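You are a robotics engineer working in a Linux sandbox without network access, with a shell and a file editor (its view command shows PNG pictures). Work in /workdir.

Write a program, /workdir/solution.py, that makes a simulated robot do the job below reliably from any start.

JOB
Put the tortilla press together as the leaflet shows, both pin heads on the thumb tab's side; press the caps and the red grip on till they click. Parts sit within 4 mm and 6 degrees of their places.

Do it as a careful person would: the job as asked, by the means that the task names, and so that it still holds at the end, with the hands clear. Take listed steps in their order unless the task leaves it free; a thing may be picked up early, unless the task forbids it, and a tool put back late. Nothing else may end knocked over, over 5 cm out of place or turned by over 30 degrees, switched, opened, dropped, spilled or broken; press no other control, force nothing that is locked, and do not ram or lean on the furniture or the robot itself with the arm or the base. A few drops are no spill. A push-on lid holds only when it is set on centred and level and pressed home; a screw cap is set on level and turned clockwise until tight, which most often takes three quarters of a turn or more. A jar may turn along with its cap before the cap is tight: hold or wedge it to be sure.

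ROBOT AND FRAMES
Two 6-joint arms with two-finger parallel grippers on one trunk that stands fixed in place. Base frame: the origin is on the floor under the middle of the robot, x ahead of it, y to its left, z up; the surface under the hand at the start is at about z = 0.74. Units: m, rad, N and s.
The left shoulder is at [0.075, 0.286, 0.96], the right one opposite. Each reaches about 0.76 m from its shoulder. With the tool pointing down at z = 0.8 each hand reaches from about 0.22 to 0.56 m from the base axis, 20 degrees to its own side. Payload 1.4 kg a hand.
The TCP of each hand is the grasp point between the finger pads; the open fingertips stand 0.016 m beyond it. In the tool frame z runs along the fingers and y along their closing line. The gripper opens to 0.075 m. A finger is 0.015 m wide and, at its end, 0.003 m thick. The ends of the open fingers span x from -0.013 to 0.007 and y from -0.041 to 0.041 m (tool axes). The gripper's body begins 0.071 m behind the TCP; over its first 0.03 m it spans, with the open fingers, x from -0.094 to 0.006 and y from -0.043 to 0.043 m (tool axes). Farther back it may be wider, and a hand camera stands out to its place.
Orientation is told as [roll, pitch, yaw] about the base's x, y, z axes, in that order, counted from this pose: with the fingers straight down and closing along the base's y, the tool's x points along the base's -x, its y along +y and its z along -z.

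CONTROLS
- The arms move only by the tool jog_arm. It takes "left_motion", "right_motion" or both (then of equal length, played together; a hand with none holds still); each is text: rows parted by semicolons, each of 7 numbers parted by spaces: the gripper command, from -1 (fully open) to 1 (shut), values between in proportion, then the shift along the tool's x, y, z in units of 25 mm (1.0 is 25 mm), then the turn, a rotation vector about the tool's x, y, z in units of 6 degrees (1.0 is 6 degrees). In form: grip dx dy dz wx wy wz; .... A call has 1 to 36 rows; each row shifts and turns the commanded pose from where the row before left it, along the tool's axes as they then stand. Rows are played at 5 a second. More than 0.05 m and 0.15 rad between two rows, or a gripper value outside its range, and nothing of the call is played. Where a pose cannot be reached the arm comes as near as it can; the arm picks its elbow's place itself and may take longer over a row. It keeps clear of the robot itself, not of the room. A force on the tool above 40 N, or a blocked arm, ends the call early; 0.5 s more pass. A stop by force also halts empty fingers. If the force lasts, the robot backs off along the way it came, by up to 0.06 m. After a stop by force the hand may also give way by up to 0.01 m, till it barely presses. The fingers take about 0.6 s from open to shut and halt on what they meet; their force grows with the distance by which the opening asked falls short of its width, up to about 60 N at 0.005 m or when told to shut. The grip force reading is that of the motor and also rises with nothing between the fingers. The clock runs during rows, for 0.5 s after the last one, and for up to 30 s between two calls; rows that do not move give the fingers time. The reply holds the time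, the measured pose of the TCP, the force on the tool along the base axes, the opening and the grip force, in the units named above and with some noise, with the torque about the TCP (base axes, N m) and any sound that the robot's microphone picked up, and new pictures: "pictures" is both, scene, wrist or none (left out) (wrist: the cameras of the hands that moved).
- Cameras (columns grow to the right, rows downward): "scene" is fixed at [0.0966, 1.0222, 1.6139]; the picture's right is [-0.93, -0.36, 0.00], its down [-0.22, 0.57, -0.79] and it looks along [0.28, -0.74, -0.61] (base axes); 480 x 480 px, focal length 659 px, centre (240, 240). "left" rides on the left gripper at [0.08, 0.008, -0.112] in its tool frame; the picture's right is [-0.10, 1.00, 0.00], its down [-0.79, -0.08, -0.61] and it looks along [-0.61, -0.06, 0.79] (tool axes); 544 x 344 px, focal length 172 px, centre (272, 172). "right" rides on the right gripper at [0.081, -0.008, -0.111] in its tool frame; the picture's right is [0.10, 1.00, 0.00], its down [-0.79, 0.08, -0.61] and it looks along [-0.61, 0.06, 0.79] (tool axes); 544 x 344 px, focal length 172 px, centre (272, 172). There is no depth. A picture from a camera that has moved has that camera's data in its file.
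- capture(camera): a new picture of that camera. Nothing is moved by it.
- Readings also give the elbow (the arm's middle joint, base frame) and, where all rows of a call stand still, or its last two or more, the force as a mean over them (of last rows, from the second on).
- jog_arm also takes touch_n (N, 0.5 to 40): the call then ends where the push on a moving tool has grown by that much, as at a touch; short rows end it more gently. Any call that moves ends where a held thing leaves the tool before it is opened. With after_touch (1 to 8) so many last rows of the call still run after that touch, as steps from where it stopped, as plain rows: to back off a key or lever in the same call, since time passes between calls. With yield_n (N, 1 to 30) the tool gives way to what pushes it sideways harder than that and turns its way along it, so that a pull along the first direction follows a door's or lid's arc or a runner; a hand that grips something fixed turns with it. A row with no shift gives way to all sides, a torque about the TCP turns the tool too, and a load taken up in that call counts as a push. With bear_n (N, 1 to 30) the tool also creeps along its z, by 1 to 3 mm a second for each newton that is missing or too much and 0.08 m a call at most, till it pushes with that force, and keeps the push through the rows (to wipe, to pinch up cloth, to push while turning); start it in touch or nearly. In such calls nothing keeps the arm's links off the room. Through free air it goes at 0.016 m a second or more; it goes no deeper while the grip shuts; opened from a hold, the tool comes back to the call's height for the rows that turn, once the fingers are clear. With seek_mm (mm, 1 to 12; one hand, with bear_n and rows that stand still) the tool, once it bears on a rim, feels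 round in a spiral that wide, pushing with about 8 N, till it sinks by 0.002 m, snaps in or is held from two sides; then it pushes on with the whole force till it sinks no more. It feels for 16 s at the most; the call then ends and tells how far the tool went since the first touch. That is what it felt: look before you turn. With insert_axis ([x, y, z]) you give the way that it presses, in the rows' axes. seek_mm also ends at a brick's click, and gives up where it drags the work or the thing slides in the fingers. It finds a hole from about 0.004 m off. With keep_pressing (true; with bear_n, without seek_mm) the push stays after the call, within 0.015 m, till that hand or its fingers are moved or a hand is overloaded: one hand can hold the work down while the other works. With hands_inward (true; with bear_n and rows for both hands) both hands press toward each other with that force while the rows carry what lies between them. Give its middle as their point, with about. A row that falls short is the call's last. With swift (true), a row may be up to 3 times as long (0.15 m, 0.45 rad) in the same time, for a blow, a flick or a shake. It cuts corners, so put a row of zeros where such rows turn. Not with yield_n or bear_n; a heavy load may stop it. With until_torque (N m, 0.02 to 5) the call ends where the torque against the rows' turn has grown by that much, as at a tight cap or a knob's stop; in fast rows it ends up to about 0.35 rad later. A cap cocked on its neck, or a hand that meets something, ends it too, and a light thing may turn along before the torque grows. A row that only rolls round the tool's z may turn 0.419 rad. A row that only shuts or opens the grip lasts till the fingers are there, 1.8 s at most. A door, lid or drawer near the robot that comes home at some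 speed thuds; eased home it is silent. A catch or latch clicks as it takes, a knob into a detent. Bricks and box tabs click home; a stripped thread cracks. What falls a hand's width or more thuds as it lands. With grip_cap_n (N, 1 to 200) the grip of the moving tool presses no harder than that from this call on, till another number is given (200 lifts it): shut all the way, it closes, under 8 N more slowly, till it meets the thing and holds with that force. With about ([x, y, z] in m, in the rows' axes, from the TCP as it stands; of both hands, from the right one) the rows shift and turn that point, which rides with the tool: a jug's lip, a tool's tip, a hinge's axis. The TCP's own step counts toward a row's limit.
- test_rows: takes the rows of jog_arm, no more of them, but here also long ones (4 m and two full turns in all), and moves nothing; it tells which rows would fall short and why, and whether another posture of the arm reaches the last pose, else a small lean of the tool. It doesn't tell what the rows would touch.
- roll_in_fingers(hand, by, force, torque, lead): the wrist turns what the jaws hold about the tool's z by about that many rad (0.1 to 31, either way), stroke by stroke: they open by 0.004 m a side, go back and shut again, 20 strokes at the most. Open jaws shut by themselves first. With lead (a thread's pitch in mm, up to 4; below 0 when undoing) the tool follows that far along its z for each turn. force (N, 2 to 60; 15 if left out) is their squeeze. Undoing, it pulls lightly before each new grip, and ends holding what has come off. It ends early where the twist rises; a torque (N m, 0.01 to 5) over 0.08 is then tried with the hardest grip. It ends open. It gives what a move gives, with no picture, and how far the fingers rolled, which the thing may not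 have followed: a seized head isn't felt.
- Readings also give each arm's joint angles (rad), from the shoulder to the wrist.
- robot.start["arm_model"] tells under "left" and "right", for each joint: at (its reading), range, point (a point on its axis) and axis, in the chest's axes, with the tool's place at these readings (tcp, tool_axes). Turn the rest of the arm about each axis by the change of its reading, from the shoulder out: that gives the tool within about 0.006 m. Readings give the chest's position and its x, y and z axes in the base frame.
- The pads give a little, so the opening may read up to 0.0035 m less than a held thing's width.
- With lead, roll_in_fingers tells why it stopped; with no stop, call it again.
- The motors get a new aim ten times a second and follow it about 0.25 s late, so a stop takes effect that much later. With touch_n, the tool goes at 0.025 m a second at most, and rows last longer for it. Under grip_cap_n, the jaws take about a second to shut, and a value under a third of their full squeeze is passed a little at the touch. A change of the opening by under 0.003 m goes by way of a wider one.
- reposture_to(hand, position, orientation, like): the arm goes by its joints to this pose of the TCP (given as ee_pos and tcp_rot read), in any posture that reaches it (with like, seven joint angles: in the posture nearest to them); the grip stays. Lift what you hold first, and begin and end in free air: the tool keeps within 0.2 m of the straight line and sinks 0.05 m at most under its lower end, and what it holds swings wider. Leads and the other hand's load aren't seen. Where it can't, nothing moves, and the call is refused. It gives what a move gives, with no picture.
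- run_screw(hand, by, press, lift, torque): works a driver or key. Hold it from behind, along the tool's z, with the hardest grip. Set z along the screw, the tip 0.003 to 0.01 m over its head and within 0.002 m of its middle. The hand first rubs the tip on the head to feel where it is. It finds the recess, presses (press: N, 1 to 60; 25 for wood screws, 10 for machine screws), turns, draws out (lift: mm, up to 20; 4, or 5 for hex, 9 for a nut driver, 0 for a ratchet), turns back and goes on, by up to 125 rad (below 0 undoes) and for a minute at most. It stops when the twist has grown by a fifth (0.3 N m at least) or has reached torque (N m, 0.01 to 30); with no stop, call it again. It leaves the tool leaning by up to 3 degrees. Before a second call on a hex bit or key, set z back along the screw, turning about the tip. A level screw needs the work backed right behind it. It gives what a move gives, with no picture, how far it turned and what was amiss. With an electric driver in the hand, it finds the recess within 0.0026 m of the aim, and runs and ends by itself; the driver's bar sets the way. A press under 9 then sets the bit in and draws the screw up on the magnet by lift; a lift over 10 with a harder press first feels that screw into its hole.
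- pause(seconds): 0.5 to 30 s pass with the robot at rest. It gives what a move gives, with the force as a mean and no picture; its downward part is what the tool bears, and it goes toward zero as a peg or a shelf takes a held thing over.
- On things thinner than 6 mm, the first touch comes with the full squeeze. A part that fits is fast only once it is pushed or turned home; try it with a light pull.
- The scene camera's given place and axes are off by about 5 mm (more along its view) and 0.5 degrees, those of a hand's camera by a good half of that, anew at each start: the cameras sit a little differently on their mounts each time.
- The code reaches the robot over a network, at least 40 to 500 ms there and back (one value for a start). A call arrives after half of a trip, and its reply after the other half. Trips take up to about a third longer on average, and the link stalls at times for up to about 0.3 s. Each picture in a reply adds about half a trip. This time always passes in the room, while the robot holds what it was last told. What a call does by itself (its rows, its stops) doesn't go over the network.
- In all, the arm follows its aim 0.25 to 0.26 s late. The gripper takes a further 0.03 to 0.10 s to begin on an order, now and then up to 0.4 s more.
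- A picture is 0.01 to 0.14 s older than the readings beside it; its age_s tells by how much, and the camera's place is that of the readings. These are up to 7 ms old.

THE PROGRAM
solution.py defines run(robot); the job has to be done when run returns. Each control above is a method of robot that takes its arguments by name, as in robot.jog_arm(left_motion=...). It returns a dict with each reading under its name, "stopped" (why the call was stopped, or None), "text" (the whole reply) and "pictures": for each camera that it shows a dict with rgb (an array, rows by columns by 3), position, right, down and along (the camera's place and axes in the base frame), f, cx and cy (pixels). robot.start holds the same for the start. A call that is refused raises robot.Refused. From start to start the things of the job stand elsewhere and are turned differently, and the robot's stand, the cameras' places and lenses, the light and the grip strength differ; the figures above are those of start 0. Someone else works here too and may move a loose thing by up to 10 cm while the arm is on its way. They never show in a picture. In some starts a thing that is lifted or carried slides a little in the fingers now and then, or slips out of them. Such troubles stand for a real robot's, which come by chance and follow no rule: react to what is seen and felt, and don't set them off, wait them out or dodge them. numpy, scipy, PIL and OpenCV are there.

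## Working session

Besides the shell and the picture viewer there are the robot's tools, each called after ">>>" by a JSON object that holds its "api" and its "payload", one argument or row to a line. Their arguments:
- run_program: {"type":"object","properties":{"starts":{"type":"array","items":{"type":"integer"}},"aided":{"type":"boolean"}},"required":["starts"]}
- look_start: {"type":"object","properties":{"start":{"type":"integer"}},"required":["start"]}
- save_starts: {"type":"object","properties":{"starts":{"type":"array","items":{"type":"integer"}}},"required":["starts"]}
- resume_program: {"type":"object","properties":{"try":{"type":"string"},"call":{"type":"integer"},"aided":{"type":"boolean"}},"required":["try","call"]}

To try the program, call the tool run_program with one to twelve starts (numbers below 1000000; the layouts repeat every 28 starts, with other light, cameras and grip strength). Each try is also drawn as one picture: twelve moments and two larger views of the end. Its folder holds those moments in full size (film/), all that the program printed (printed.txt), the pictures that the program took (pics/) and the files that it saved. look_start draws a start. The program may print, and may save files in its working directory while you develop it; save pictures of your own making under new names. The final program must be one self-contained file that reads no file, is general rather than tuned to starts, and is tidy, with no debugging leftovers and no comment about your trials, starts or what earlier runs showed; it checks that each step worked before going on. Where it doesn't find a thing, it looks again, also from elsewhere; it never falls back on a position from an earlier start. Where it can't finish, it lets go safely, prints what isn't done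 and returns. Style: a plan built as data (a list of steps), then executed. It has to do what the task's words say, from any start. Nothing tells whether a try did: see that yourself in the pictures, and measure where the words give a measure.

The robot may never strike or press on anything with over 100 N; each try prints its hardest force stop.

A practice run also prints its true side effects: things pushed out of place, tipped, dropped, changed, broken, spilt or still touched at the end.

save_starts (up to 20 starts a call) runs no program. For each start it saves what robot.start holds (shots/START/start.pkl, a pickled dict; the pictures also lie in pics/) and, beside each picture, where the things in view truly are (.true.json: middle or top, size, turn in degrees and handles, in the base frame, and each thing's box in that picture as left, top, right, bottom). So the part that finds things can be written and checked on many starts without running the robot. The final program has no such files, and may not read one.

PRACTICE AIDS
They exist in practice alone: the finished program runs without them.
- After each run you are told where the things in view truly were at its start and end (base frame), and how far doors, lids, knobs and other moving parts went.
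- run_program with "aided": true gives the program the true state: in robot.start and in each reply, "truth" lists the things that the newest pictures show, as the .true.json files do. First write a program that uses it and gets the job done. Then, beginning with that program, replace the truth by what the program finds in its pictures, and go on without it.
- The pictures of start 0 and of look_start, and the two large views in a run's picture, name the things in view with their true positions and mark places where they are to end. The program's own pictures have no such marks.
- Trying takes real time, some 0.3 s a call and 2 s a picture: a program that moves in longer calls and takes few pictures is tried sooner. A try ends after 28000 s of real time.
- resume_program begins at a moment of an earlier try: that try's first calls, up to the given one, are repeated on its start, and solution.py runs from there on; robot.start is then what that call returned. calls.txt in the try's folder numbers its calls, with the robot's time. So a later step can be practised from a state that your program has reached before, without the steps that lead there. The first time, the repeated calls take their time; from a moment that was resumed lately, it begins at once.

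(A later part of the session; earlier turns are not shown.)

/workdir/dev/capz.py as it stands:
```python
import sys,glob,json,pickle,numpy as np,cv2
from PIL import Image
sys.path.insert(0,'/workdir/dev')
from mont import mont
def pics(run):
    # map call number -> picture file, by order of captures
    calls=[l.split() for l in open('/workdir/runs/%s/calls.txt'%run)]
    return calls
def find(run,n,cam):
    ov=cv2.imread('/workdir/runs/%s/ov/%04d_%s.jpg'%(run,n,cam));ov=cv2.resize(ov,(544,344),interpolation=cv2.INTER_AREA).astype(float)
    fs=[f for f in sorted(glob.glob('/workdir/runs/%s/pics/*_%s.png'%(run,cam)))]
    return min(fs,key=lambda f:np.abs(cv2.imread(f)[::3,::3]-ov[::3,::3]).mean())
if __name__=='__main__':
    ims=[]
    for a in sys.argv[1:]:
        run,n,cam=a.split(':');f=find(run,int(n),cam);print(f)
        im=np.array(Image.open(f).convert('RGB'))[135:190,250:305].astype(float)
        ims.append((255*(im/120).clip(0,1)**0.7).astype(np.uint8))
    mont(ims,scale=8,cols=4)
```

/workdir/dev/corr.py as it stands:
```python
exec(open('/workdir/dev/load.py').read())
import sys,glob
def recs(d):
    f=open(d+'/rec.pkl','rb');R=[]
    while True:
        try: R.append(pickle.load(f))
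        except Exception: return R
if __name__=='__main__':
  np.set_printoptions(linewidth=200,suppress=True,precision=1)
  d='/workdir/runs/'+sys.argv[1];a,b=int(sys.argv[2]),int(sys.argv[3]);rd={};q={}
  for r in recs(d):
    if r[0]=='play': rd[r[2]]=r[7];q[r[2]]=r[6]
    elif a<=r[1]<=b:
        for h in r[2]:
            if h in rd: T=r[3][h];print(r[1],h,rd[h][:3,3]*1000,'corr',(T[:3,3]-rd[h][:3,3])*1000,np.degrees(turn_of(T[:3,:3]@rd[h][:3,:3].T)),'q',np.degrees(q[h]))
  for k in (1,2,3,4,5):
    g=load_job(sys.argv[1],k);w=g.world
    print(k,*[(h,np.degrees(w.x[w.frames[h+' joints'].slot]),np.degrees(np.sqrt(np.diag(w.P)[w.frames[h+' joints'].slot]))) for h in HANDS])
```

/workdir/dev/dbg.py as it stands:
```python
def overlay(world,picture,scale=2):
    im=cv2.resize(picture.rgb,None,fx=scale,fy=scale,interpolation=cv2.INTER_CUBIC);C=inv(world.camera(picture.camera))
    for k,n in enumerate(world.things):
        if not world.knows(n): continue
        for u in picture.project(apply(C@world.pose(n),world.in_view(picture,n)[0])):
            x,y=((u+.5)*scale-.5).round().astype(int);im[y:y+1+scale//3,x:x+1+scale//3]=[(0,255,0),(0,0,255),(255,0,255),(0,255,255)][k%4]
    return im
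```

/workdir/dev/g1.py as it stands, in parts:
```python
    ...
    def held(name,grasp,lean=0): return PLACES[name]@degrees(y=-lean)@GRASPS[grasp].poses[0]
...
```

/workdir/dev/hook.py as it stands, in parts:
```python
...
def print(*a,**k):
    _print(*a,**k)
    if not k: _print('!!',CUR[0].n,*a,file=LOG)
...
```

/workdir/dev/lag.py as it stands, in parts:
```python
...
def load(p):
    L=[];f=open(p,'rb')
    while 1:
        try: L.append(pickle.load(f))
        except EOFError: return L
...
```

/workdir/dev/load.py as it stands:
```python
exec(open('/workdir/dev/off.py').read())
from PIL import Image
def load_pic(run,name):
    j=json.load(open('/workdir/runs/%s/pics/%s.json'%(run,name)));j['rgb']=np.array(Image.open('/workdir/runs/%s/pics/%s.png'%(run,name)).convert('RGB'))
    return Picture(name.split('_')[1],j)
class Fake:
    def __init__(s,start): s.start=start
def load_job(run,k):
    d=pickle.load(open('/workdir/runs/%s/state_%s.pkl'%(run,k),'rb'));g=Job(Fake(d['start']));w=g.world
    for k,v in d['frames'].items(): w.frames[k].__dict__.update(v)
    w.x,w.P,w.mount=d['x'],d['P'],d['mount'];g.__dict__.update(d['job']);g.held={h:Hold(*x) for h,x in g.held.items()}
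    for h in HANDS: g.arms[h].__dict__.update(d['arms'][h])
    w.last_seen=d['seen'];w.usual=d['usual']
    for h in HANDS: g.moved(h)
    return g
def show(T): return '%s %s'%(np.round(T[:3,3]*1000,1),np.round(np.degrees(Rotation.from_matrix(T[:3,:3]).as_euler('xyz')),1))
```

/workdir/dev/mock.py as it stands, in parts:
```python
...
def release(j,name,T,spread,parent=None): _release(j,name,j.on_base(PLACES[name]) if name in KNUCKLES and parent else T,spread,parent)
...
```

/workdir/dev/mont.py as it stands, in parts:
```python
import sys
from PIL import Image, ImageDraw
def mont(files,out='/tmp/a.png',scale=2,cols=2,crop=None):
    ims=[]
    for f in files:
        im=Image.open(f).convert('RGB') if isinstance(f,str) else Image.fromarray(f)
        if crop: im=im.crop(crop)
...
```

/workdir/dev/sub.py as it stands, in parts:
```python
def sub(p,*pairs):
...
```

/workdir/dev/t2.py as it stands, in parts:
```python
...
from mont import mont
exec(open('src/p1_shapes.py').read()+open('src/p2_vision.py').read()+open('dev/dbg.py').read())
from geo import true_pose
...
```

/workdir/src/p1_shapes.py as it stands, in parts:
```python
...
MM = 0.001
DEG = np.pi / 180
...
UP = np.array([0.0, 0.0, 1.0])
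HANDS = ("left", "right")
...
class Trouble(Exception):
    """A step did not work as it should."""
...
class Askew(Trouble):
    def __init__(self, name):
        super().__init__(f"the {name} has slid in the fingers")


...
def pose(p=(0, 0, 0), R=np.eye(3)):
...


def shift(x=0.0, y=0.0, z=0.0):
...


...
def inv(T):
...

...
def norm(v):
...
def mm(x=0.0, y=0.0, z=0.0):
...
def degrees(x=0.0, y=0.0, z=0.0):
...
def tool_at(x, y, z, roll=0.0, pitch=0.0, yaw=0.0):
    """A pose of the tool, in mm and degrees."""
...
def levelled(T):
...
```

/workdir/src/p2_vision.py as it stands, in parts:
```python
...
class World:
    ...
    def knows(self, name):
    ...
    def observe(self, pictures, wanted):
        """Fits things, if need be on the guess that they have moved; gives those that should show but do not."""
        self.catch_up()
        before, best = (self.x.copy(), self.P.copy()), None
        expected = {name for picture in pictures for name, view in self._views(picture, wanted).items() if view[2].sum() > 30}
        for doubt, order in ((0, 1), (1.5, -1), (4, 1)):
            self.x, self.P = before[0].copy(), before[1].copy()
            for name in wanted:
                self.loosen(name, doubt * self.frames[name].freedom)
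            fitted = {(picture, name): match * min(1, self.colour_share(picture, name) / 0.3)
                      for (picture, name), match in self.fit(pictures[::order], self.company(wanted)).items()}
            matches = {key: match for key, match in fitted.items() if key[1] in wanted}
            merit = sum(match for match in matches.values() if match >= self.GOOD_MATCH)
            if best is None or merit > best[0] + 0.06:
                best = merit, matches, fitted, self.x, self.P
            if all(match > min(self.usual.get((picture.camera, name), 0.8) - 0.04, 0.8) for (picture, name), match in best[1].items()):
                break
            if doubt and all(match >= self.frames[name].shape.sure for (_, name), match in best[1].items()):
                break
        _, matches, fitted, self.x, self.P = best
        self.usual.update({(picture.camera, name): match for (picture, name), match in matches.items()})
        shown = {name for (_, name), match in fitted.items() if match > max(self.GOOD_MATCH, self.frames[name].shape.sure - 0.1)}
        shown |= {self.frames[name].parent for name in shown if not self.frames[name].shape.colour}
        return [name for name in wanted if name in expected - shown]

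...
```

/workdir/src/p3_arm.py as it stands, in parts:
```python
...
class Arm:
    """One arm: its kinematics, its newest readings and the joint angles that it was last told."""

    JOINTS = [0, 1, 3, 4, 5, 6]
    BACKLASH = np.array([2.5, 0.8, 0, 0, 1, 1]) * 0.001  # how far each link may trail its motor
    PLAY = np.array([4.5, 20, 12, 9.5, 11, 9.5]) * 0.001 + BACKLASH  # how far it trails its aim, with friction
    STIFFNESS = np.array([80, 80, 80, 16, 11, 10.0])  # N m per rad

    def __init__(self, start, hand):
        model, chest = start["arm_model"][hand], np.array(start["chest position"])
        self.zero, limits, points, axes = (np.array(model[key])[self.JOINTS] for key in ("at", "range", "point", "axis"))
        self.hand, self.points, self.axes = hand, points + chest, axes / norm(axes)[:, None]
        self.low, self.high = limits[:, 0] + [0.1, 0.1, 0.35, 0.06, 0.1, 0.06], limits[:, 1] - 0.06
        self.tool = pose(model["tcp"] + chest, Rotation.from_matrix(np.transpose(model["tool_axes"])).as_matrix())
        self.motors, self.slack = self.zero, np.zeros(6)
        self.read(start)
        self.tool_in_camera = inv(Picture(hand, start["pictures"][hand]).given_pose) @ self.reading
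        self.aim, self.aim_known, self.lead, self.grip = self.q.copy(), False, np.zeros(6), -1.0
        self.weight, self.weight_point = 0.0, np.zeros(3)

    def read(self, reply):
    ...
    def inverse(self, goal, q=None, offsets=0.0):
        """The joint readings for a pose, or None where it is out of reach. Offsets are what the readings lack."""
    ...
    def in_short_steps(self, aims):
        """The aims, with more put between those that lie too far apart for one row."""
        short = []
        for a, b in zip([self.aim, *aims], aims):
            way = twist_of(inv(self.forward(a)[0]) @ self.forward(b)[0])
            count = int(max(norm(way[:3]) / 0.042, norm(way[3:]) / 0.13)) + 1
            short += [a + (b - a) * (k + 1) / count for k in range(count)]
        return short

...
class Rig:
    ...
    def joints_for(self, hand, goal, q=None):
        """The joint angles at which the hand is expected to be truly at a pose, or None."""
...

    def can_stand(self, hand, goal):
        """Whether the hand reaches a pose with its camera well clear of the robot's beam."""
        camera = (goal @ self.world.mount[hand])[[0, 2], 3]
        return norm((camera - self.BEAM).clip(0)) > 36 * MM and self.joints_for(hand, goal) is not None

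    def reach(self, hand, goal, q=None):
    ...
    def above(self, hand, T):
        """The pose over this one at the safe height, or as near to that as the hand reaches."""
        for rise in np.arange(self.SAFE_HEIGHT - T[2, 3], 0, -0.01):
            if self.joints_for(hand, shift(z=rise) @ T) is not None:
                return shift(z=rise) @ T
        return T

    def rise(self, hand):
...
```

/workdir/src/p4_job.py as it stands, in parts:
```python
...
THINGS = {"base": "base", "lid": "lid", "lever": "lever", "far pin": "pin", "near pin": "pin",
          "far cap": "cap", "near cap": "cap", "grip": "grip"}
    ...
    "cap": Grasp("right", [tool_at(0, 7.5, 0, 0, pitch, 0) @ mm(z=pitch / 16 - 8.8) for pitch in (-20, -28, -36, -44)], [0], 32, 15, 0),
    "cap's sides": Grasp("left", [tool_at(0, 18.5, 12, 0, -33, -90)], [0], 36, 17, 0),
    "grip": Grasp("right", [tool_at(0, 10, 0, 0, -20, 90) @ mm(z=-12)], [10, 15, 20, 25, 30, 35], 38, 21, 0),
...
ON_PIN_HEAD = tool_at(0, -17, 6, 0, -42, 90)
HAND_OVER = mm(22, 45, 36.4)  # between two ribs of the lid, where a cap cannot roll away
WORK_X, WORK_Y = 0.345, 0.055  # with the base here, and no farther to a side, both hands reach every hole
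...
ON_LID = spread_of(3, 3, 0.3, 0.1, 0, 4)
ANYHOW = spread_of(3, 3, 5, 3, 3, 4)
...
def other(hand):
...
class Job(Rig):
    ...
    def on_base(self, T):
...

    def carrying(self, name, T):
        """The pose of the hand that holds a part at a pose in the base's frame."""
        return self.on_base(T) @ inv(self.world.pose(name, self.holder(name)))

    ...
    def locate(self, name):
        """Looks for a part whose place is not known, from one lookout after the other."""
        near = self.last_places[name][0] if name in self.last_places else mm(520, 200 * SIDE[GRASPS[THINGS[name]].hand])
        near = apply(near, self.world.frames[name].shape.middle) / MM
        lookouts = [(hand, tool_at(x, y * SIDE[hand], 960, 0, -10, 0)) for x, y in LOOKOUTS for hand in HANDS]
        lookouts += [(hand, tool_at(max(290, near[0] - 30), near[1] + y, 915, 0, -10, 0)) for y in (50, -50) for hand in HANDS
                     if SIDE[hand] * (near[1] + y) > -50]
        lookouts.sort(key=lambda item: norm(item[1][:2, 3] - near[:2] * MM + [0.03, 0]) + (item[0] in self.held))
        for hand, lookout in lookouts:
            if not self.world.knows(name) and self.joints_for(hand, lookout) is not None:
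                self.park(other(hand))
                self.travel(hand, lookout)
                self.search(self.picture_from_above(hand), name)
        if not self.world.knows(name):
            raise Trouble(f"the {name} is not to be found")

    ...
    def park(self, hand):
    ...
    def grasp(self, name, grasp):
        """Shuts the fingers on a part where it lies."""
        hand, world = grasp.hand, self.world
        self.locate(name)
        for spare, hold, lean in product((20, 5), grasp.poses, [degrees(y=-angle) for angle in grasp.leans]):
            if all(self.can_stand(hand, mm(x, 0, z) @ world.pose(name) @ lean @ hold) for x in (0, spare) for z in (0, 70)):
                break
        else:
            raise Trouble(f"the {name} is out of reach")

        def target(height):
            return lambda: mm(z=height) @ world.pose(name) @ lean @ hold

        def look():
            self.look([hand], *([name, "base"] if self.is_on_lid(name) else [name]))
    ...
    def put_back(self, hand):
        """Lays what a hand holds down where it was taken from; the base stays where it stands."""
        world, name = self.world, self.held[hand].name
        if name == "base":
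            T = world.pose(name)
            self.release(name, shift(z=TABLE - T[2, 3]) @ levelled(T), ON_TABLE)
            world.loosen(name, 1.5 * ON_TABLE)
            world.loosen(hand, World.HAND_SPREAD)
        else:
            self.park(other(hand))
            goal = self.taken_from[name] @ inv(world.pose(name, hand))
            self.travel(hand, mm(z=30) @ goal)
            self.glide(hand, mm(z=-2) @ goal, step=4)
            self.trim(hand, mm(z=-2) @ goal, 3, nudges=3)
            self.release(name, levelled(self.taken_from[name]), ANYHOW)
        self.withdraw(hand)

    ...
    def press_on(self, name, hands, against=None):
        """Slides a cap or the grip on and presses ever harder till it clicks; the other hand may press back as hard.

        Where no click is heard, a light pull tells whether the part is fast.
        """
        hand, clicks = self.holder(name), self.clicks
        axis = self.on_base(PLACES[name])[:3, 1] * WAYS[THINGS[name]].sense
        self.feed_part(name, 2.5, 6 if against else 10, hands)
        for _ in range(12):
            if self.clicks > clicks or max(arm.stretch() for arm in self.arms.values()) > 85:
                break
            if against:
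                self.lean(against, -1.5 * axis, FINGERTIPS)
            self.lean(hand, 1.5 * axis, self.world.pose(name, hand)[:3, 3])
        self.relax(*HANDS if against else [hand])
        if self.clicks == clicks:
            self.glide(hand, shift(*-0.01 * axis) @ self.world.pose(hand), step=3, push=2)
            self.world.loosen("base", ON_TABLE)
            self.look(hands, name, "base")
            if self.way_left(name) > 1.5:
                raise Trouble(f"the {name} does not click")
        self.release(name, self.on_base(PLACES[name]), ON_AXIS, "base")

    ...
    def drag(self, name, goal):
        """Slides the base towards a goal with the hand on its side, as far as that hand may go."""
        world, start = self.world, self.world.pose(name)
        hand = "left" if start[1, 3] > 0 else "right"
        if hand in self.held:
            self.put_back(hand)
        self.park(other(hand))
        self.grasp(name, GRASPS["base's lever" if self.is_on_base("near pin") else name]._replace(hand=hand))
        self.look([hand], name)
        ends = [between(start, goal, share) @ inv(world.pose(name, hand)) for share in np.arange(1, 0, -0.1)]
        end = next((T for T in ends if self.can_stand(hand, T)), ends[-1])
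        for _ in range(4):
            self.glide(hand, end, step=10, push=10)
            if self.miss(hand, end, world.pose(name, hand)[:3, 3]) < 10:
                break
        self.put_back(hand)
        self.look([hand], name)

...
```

>>> {"api": "resume_program", "payload": {
  "try": "040_start2013",
  "call": 271,
  "aided": true
}}

```text
start 2013: the program ran to its end; ended at 429 s after 108 calls; force stops 0; side effects: press cap0 is still touched; picture: runs/044_start2013/film.png
truly, at the start (base frame, m): press base middle [0.515, -0.002, 0.775], turned -88.0 degrees; press lid middle [0.54, 0.324, 0.769], turned -89.0 degrees; press lever middle [0.531, 0.202, 0.767], turned -89.0 degrees; brass pin middle [0.45, -0.209, 0.757], turned -180.0 degrees; brass pin middle [0.505, -0.209, 0.757], turned -180.0 degrees; lever grip middle [0.612, -0.205, 0.759], turned -180.0 degrees; pin cap middle [0.559, -0.162, 0.757], turned 180.0 degrees; pin cap middle [0.559, -0.222, 0.757], turned 180.0 degrees; pin board middle [0.525, -0.205, 0.746], turned -90.0 degrees; lid board middle [0.531, 0.287, 0.748], turned -89.0 degrees
truly, at the end (base frame, m): press base middle [0.34, 0.017, 0.775], turned -91.0 degrees; press lid middle [0.354, 0.015, 0.773], turned -91.0 degrees; press lever middle [0.531, 0.202, 0.767], turned -89.0 degrees; brass pin middle [0.437, 0.016, 0.77], turned 179.0 degrees; brass pin middle [0.506, -0.21, 0.757], turned -2.0 degrees; lever grip middle [0.613, -0.208, 0.759], turned 180.0 degrees; pin cap middle [0.54, -0.166, 0.887], turned -168.0 degrees; pin cap middle [0.56, -0.224, 0.757], turned 1.0 degrees; pin board middle [0.525, -0.206, 0.746], turned -91.0 degrees; tortilla press leaflet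 middle [0.805, -0.043, 0.873], turned -90.0 degrees; lid board middle [0.531, 0.287, 0.748], turned -89.0 degrees; blue napkin middle [0.771, -0.497, 0.756], its own corners [[0.82, -0.481, 0.741], [0.792, -0.409, 0.757], [0.704, -0.571, 0.743], [0.81, -0.578, 0.742]], 29% lying open
at [ 25.   7. 115.  45.  96.  24.] 4 11 3
J4 115->96 in 5 rows: 3 11 3 | 3 11 4 | 3 11 4 | 3 11 4 | 4 11 3
J4 96->115 in 5 rows: 3 11 3 | 4 12 3 | 4 12 3 | 4 12 3 | 3 12 3
at [19. 26. 90. 50. 95. 18.] 3 10 3
J4 90->64 in 4 rows: 1 8 3 | 1 8 2 | 1 8 2 | 1 8 2 | 2 9 2
J4 64->90 in 4 rows: 4 8 2 | 4 8 2 | 4 8 2 | 4 8 2 | 4 8 2
J4 90->64 in 4 rows: 1 8 3 | 1 8 2 | 1 8 2 | 1 9 2 | 1 9 2
J4 64->46 in 3 rows: 10 11 17 | -2 7 2 | -2 7 2 | -2 7 3 | -2 7 2
J4 46->64 in 3 rows: -11 1 -12 | 2 5 0 | 2 5 1 | 2 6 1 | 2 6 1
J4 64->46 in 15 rows: -5 6 1 | -4 6 1 | -4 7 1 | -4 7 1 | -4 7 1
J4 46->64 in 15 rows: 3 6 2 | 3 6 2 | 3 6 2 | 3 6 2 | 2 6 2
at [ 17.  32.  90.  24. 100.  14.] 2 6 16
J4 90->68 in 3 rows: -2 7 16 | -2 7 17 | -2 7 17 | -1 7 16 | -1 7 16
J4 68->90 in 3 rows: 2 6 16 | 2 6 16 | 1 6 16 | 1 6 16 | 2 6 16
```

```bash
cd /workdir
cat > dev/j4.py <<'E'
exec(open('/workdir/dev/corr.py').read().split('if __name__')[0])
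import re
for d in sorted(sum([glob.glob('/workdir/runs/%s_*'%r) for r in sys.argv[1:]],[])):
    try: L=open(d+'/dev.txt').read().split('\n');R=recs(d)
    except Exception: continue
    tag={};cur=''
    for l in L:
        if l.startswith('> ') and l.split()[1] not in('steer',): cur=' '.join(l.split()[1:4])
        m=re.match(r'\s*(\d+) ',l)
        if m: tag[int(m.group(1))]=cur
    out={}
    for r in R:
        if r[0]=='play':
            j=np.degrees(np.r_[r[3][2],r[5][:,2]])
            if j.min()<55:
                k=(r[2][0],tag.get(r[1],cur));o=out.setdefault(k,[99,0]);o[0]=min(o[0],j.min());o[1]=max(o[1],(np.abs(np.diff(j))*(np.minimum(j[1:],j[:-1])<55)).max())
                cur=k[1]
    print(d[14:],'; '.join('%s %s %.0f/%.1f'%(k[0],k[1],*v) for k,v in out.items()))
E
OMP_NUM_THREADS=1 python3 dev/j4.py 037 040 034
```

```text
034_start11 r grasp far cap 49/4.4; r withdraw right 20/6.4; r grasp lever 31/5.2; r grasp near pin 30/7.0; r grasp near cap 23/9.4; r hand_over near cap 47/4.5; r put_back right 25/7.8; r release near cap 51/0.2; r grasp grip 39/5.1
034_start17 l grasp lid 51/4.3; l enter_fork lid 50/3.4; r grasp far cap 36/6.0; r put_back right 38/5.6; r withdraw right 40/3.3; r grasp lever 41/5.1; r grasp near pin 40/6.0; r grasp near cap 47/5.1
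034_start24 r grasp far cap 53/2.9; l grasp lever 55/3.7; l enter_fork lever 53/3.4; r grasp near pin 54/4.3; r grasp near cap 52/3.0; r grasp grip 24/7.2
037_start1012 r grasp lever 53/4.5; r withdraw right 53/2.3; r put_back left 52/5.9; r grasp near pin 52/4.4; r grasp near cap 53/5.1
037_start2013 r grasp base 34/6.8; r grasp far cap 27/7.3; r withdraw right 27/5.7
037_start30014 r grasp grip 35/5.7
037_start40015 r grasp far cap 39/4.8; r withdraw right 47/4.5; r grasp lever 31/5.1; r grasp near pin 29/6.7; r grasp near cap 49/5.0; r grasp grip 30/5.7
037_start500016 r grasp lever 43/4.7; r grasp near pin 44/5.4; r grasp near cap 55/3.0
037_start600018 r grasp far cap 52/4.3
040_start1012 
040_start2013 r grasp base 49/2.4; r withdraw right 47/2.3; r drag base 46/5.2; r grasp far cap 26/4.9
040_start500016 
040_start600018 r grasp far cap 51/4.3
040_start7001 r grasp far cap 54/4.3
040_start8002 l grasp lid 52/4.8; l enter_fork lid 44/3.7; r withdraw right 46/4.0; r grasp far cap 46/5.5
```

```bash
cd /workdir && cat dev/off.py | head -20; cat > dev/reach4.py <<'E'
exec(open('/workdir/dev/load.py').read())
import glob
np.set_printoptions(linewidth=200,suppress=True,precision=0)
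rows=[]
for s in range(28):
    st=pickle.load(open('/workdir/shots/%d/start.pkl'%s,'rb'));arms={h:Arm(st,h) for h in HANDS}
    tr=[]
    for f in glob.glob('/workdir/shots/%d/pics/*.true.json'%s):
        j=json.load(open(f));tr+=j if isinstance(j,list) else j.get('things',[])
    def find(n):
        o=[]
        for t in tr:
            if t['name']==n and not any(norm(np.array(t['centre'])-u['centre'])<0.005 for u in o): o.append(t)
        return o
    line='%2d'%s
    for key,n,c in (('base','press base',(0.7,0,35.6)),('lid','press lid',(14.4,0,12.5)),('lever','press lever',(91,0,0)),('pin','brass pin',(0,43.3,0)),('cap','pin cap',(0,7.5,0)),('grip','lever grip',(0,34.5,0))):
        ts=find(n)
        if not ts: continue
        t=max(ts,key=lambda t:norm(np.array(t['centre'][:2])-[0.075,-0.286]));yaw=(t['yaw']+90+45)%90-45
        T=shift(*t['centre'])@degrees(z=yaw)@inv(mm(*c));g=GRASPS[key];hand=g.hand if key!='base' else ('left' if T[1,3]>0 else 'right')
        o=[]
        for hold,lean in product(g.poses,[degrees(y=-a) for a in g.leans]):
            q=[arms[hand].inverse(mm(0,0,z)@T@lean@hold) for z in (0,70)]
            o.append('/'.join('--' if v is None else '%.0f'%np.degrees(v[2]) for v in q))
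        line+=' | %s %s'%(key[:3],' '.join(o if len(o)<4 else [o[0],o[len(o)//2],o[-1]]))
    print(line)
E
OMP_NUM_THREADS=1 python3 dev/reach4.py
```

```text
import sys,pickle,json,time,glob,os; sys.path.insert(0,'/workdir/dev')
from mont import mont
exec(''.join(open('/workdir/'+p).read() for p in sorted(glob.glob('src/p[1-4]_*.py',root_dir='/workdir')))+open('/workdir/dev/dbg.py').read())
from geo import true_pose
np.set_printoptions(linewidth=200,suppress=True,precision=2)
def tp(x,y,z,r,p,w): return shift(x,y,z)@tool_turn(r*DEG,p*DEG,w*DEG)
def depth_in(solids, points): return np.max([(s[:, 3] - points @ s[:, :3].T).min(1) for s in solids], 0)
 0 | bas 66/56 87/79 96/89 | lid 85/78 93/87 100/94 | lev 81/74 90/84 | pin 85/79 108/104 118/114 | cap 73/67 98/95 108/105 | gri 55/46 85/81 99/97
 1 | bas 72/63 89/81 97/90 | lid 77/70 86/80 94/88 | lev 77/70 87/81 | pin 82/77 106/102 116/113 | cap 69/63 95/92 105/103 | gri 50/40 83/79 97/94
 2 | bas 79/71 99/92 110/103 | lid 81/74 89/82 96/90 | lev 83/77 92/86 | pin 82/77 106/102 116/113 | cap 69/63 95/92 105/103 | gri 50/40 83/79 97/94
 3 | bas 78/70 98/91 108/101 | lid 73/65 82/75 90/84 | lev 84/78 93/88 | pin 77/72 102/97 111/108 | cap 47/36 80/75 91/88 | gri 38/-- 76/71 90/88
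 4 | bas 68/58 85/77 93/86 | lid 70/62 79/72 87/81 | lev 86/79 95/89 | pin 85/80 109/104 118/115 | cap 68/62 94/90 104/101 | gri 55/46 85/81 99/96
 5 | bas 94/87 111/104 120/113 | lid 72/65 81/75 89/83 | lev 82/76 91/86 | pin 80/74 104/100 114/110 | cap 61/54 89/85 99/97 | gri 45/33 80/76 94/92
 6 | bas 82/73 98/91 107/100 | lid 85/78 93/87 100/94 | lev 82/76 91/85 | pin 82/77 107/102 116/113 | cap 69/63 95/92 105/103 | gri 51/41 83/79 97/94
 7 | bas 77/69 93/86 101/94 | lid 82/75 90/84 98/92 | lev 83/76 92/86 | pin 82/77 106/102 116/113 | cap 69/63 95/92 105/103 | gri 50/40 83/79 97/94
 8 | bas 86/78 104/97 112/106 | lid 81/74 89/83 97/91 | lev 82/76 91/85 | pin 82/77 106/102 116/113 | cap 69/63 95/92 105/103 | gri 50/40 83/78 97/94
 9 | bas 84/76 101/94 110/103 | lid 69/61 78/71 86/80 | lev 85/78 94/88 | pin 81/75 105/101 115/111 | cap 60/53 89/85 99/96 | gri 47/35 80/76 95/92
10 | bas 74/65 93/85 102/95 | lid 79/72 88/81 95/89 | lev 80/74 90/84 | pin 83/77 107/102 117/113 | cap 73/67 99/95 109/106 | gri 53/43 84/80 98/96
11 | bas 88/81 107/100 117/110 | lid 71/63 80/73 88/81 | lev 87/81 96/91 | pin 77/71 101/97 111/108 | cap 47/36 80/75 91/88 | gri 38/-- 76/71 90/88
12 | bas 66/56 82/74 90/83 | lid 79/72 87/81 95/89 | lev 77/70 86/80 | pin 81/76 106/101 116/112 | cap 74/69 100/96 110/107 | gri 50/40 83/79 97/95
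13 | bas 75/66 94/87 104/97 | lid 76/68 84/78 92/86 | lev 82/76 92/86 | pin 81/75 105/101 115/111 | cap 60/53 89/85 99/96 | gri 47/35 80/76 95/92
14 | bas 71/62 90/83 100/93 | lid 73/65 82/75 90/84 | lev 77/70 87/81 | pin 82/77 106/102 116/113 | cap 69/63 95/92 105/103 | gri 50/40 83/79 97/94
15 | bas 76/67 91/84 99/92 | lid 72/65 81/75 89/83 | lev 77/71 87/81 | pin 82/77 106/102 116/113 | cap 69/63 95/92 105/103 | gri 50/40 83/79 97/94
16 | bas 77/69 98/90 108/101 | lid 78/70 86/80 94/88 | lev 78/72 88/82 | pin 82/77 106/102 116/113 | cap 69/63 95/92 105/103 | gri 50/40 83/79 97/94
17 | bas 88/81 108/101 118/111 | lid 73/66 82/75 90/84 | lev 87/81 96/91 | pin 77/72 101/97 111/108 | cap 47/36 80/75 91/88 | gri 38/-- 76/71 90/88
18 | bas 47/29 67/57 75/66 | lid 83/76 91/85 98/93 | lev 83/76 92/86 | pin 82/77 106/102 116/113 | cap 69/63 95/92 105/103 | gri 50/40 83/79 97/94
19 | bas 74/65 94/86 103/97 | lid 76/69 84/78 92/86 | lev 87/81 96/90 | pin 81/75 105/101 115/111 | cap 60/53 89/85 99/96 | gri 47/35 80/76 95/92
20 | bas 71/62 92/85 102/96 | lid 71/63 80/73 88/82 | lev 81/74 90/84 | pin 82/77 106/102 116/113 | cap 69/63 95/92 105/103 | gri 50/40 83/79 97/94
21 | bas 79/70 93/85 99/92 | lid 82/75 90/83 97/91 | lev 81/75 90/84 | pin 82/77 106/102 116/113 | cap 69/63 95/92 105/103 | gri 50/40 83/79 97/94
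22 | bas 70/61 90/83 100/93 | lid 72/64 81/74 89/83 | lev 64/57 76/69 | pin 78/73 103/98 113/109 | cap 78/72 103/99 112/110 | gri 47/35 81/77 96/93
23 | bas 85/77 100/93 108/101 | lid 83/77 91/85 98/92 | lev 75/68 84/78 | pin 82/76 106/101 116/112 | cap 74/69 100/96 110/107 | gri 50/41 83/79 97/95
24 | bas 94/86 110/102 118/111 | lid 68/60 78/71 86/80 | lev 64/56 75/69 | pin 78/73 103/98 113/109 | cap 78/72 103/99 112/110 | gri 47/35 81/77 96/93
25 | bas 68/58 87/80 97/90 | lid 77/70 86/79 93/87 | lev 80/73 89/83 | pin 82/77 106/102 116/113 | cap 69/63 95/92 105/103 | gri 50/40 83/79 97/94
26 | bas 65/55 88/81 99/92 | lid 77/70 86/79 93/87 | lev 78/72 88/82 | pin 82/77 106/102 116/113 | cap 69/63 95/92 105/103 | gri 50/40 83/79 97/94
27 | bas 69/60 89/81 98/91 | lid 79/72 87/80 94/89 | lev 77/70 86/80 | pin 82/77 106/102 116/113 | cap 69/63 95/92 105/103 | gri 50/40 83/79 97/94
```

```bash
cd /workdir && cat dev/sub.py && python3 - <<'E'
exec(open('dev/sub.py').read())
sub('src/p3_arm.py',
("[0.1, 0.1, 0.35, 0.06, 0.1, 0.06]","[0.1, 0.1, 0.5, 0.06, 0.1, 0.06]"),
('''    STIFFNESS = np.array([80, 80, 80, 16, 11, 10.0])  # N m per rad
''','''    STIFFNESS = np.array([80, 80, 80, 16, 11, 10.0])  # N m per rad
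    ELBOW = 2  # a nearly straight arm swings far from its readings unless this joint moves slowly
'''),
('''            count = int(max(norm(way[:3]) / 0.042, norm(way[3:]) / 0.13)) + 1
''','''            pace = 0.01 + 0.4 * max(0, min(a[self.ELBOW], b[self.ELBOW]) - 35 * DEG) ** 2
            count = int(max(norm(way[:3]) / 0.042, norm(way[3:]) / 0.13, abs(b - a)[self.ELBOW] / pace)) + 1
'''),
('''    def can_stand(self, hand, goal):
        """Whether the hand reaches a pose with its camera well clear of the robot's beam."""
        camera = (goal @ self.world.mount[hand])[[0, 2], 3]
        return norm((camera - self.BEAM).clip(0)) > 36 * MM and self.joints_for(hand, goal) is not None
''','''    def can_stand(self, hand, goal, bend=55):
        """Whether the hand reaches a pose with its elbow bent by so many degrees and its camera clear of the beam."""
        camera, q = (goal @ self.world.mount[hand])[[0, 2], 3], self.joints_for(hand, goal)
        return norm((camera - self.BEAM).clip(0)) > 36 * MM and q is not None and q[Arm.ELBOW] > bend * DEG
'''),
('''        """The pose over this one at the safe height, or as near to that as the hand reaches."""
        for rise in np.arange(self.SAFE_HEIGHT - T[2, 3], 0, -0.01):
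            if self.joints_for(hand, shift(z=rise) @ T) is not None:
                return shift(z=rise) @ T
        return T
''','''        """The pose over this one at the safe height, drawn towards the shoulder where the arm would be too straight."""
        inward, rise = (self.arms[hand].points[0] - T[:3, 3]) * [1, 1, 0], self.SAFE_HEIGHT - T[2, 3]
        for way in np.arange(0, 0.6 * rise, 0.005):
            if self.can_stand(hand, shift(*way * inward / norm(inward) + rise * UP) @ T, 50):
                break
        ...
'''))
E
```

```text
def sub(p,*pairs):
    p='/workdir/'+p;s=open(p).read()
    for a,b in pairs:
        assert s.count(a)==1,(p,a,s.count(a));s=s.replace(a,b)
    open(p,'w').write(s)
```

```bash
cd /workdir && python3 - <<'E'
exec(open('dev/sub.py').read())
sub('src/p3_arm.py',
('''        inward, rise = (self.arms[hand].points[0] - T[:3, 3]) * [1, 1, 0], self.SAFE_HEIGHT - T[2, 3]
        for way in np.arange(0, 0.6 * rise, 0.005):
            if self.can_stand(hand, shift(*way * inward / norm(inward) + rise * UP) @ T, 50):
                break
        ...
''','''        inward = (self.arms[hand].points[0] - T[:3, 3]) * [1, 1, 0]
        for rise in np.arange(self.SAFE_HEIGHT - T[2, 3], 0, -0.02):
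            for way in np.arange(0, 0.6 * rise, 0.008):
                top = shift(*way * inward / norm(inward) + rise * UP) @ T
                if self.can_stand(hand, top, 50):
                    return top
        return T
'''))
sub('src/p4_job.py',
('''        for spare, hold, lean in product((20, 5), grasp.poses, [degrees(y=-angle) for angle in grasp.leans]):
            if all(self.can_stand(hand, mm(x, 0, z) @ world.pose(name) @ lean @ hold) for x in (0, spare) for z in (0, 70)):
''','''        for bend, hold, lean in product((55, 42), grasp.poses, [degrees(y=-angle) for angle in grasp.leans]):
            if all(self.can_stand(hand, mm(z=z) @ world.pose(name) @ lean @ hold, bend) for z in (0, 70)):
'''),
('''            if not self.world.knows(name) and self.joints_for(hand, lookout) is not None:''','''            if not self.world.knows(name) and self.can_stand(hand, lookout, 45):'''),
('''if self.can_stand(hand, T)), ends[-1])''','''if self.can_stand(hand, T, 40)), ends[-1])'''),
('''                raise Trouble(f"the {name} does not click")''','''                raise Askew(name)'''),
)
sub('src/p1_shapes.py',
('''f"the {name} has slid in the fingers"''','''f"the {name} sits askew in the fingers"'''))
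sub('src/p2_vision.py',
('''if match > max(self.GOOD_MATCH, self.frames[name].shape.sure - 0.1)}''','''if match > np.clip(self.frames[name].shape.sure - 0.1, self.GOOD_MATCH, 0.55)}'''))
E
sed -n 222,245p src/p4_job.py; grep -n "Askew" src/*.py
```

```text
        self.lean(hand, weight * UP, arm.weight_point)

    def pick(self, name, grasp):
        """Takes a part up, unless it is in that hand already."""
        hand, world = grasp.hand, self.world
        if self.holder(name) == hand:
            return
        self.grasp(name, grasp)
        if grasp.weight:
            self.bear(hand, grasp.weight)
        self.glide(hand, mm(z=60) @ world.pose(hand), step=8)
        world.loosen(name, 0.6 * world.frames[name].freedom)
        self.look([hand], name)

    def release(self, name, T, spread, parent=None):
        """Lets go of a part, which is taken to lie at this pose from then on."""
        hand = self.holder(name)
        self.relax(hand)
        gap = self.held.pop(hand).gap
        self.world.put(name, T, spread, parent)
        self.open_to(hand, min(75, max(34, gap / MM + 19)))

    def put_back(self, hand):
        """Lays what a hand holds down where it was taken from; the base stays where it stands."""
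src/p1_shapes.py:39:class Askew(Trouble):
src/p3_arm.py:154:                raise Askew(hold.name)
src/p4_job.py:322:                raise Askew(name)
src/p4_job.py:563:        for hand in list(self.held) if start_anew or isinstance(trouble, Askew) else []:
```

```bash
cd /workdir && python3 - <<'E'
exec(open('dev/sub.py').read())
sub('src/p1_shapes.py',('''f"the {name} sits askew in the fingers"''','''f"the {name} has slid in the fingers"'''))
sub('src/p4_job.py',
('''                raise Askew(name)''','''                raise Trouble(f"the {name} does not click")'''),
('''        for hand in list(self.held) if start_anew or isinstance(trouble, Askew) else []:
            self.put_back(hand)
''','''        for hand in list(self.held):
            if start_anew or isinstance(trouble, Askew) or self.holds_cap_by_sides(hand):
                self.put_back(hand)
'''),
('''    def carrying(self, name, T):''','''    def holds_cap_by_sides(self, hand):
        """Held so, a cap may tilt in the fingers without that showing."""
        return hand == "left" and THINGS[self.held[hand].name] == "cap"

    def carrying(self, name, T):'''),
('''            self.park(other(hand))
            goal = self.taken_from[name] @ inv(world.pose(name, hand))
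''','''            place, spread = (self.on_base(HAND_OVER), ON_LID) if self.holds_cap_by_sides(hand) else (self.taken_from[name], ANYHOW)
            self.park(other(hand))
            goal = place @ inv(world.pose(name, hand))
'''),
('''            self.release(name, levelled(self.taken_from[name]), ANYHOW)''','''            self.release(name, levelled(place), spread)'''),
("HAND_OVER = mm(22, 45, 36.4)","HAND_OVER = mm(25, 45, 36.4)"),
("[tool_at(0, 18.5, 12, 0, -33, -90)], [0], 36, 17, 0)","[tool_at(0, 19, 12.5, 0, -33, -90)], [0], 32, 17, 0)"),
)
E
for s in 3 11 18 22; do OMP_NUM_THREADS=1 python3 dev/mock.py $s 2>&1 | tail -4; done; OMP_NUM_THREADS=1 python3 dev/mock.py 5 0.01 1 2>&1 | tail -8; python3 dev/lint.py
```

```text
The press is put together.
585 calls 5 s
The press is put together.
590 calls 5 s
The press is put together.
605 calls 6 s
The press is put together.
591 calls 6 s
press the far cap on: the far cap does not show where it was
lay the lever into the tall fork: the lever does not show where it was
The press is put together.
648 calls 6 s
1746 lines; longest 139
```

```bash
cd /workdir && ls && wc -l src/*.py && cat dev/build.py
```

```text
dev
pics
runs
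shots
solution.py
src
src_028
src_033
src_old1
start0
  276 src/p1_shapes.py
  477 src/p2_vision.py
  370 src/p3_arm.py
  580 src/p4_job.py
   43 src/p5_run.py
 1746 total
"""build.py [final] | [last [resume.pkl|- [fault]]]"""
import sys,glob
a=sys.argv[1:];s=''.join(open(p).read() for p in sorted(glob.glob('/workdir/src/p[1-5]_*.py')))
if a!=['final']:
    s+='\nLAST,RESUME,FAULT=%s,%r,%r\n'%(a[0] if a else 99,a[1] if a[1:] and a[1]!='-' else None,a[2] if a[2:] else None)+open('/workdir/dev/hook.py').read()
open('/workdir/solution.py','w').write(s)
```

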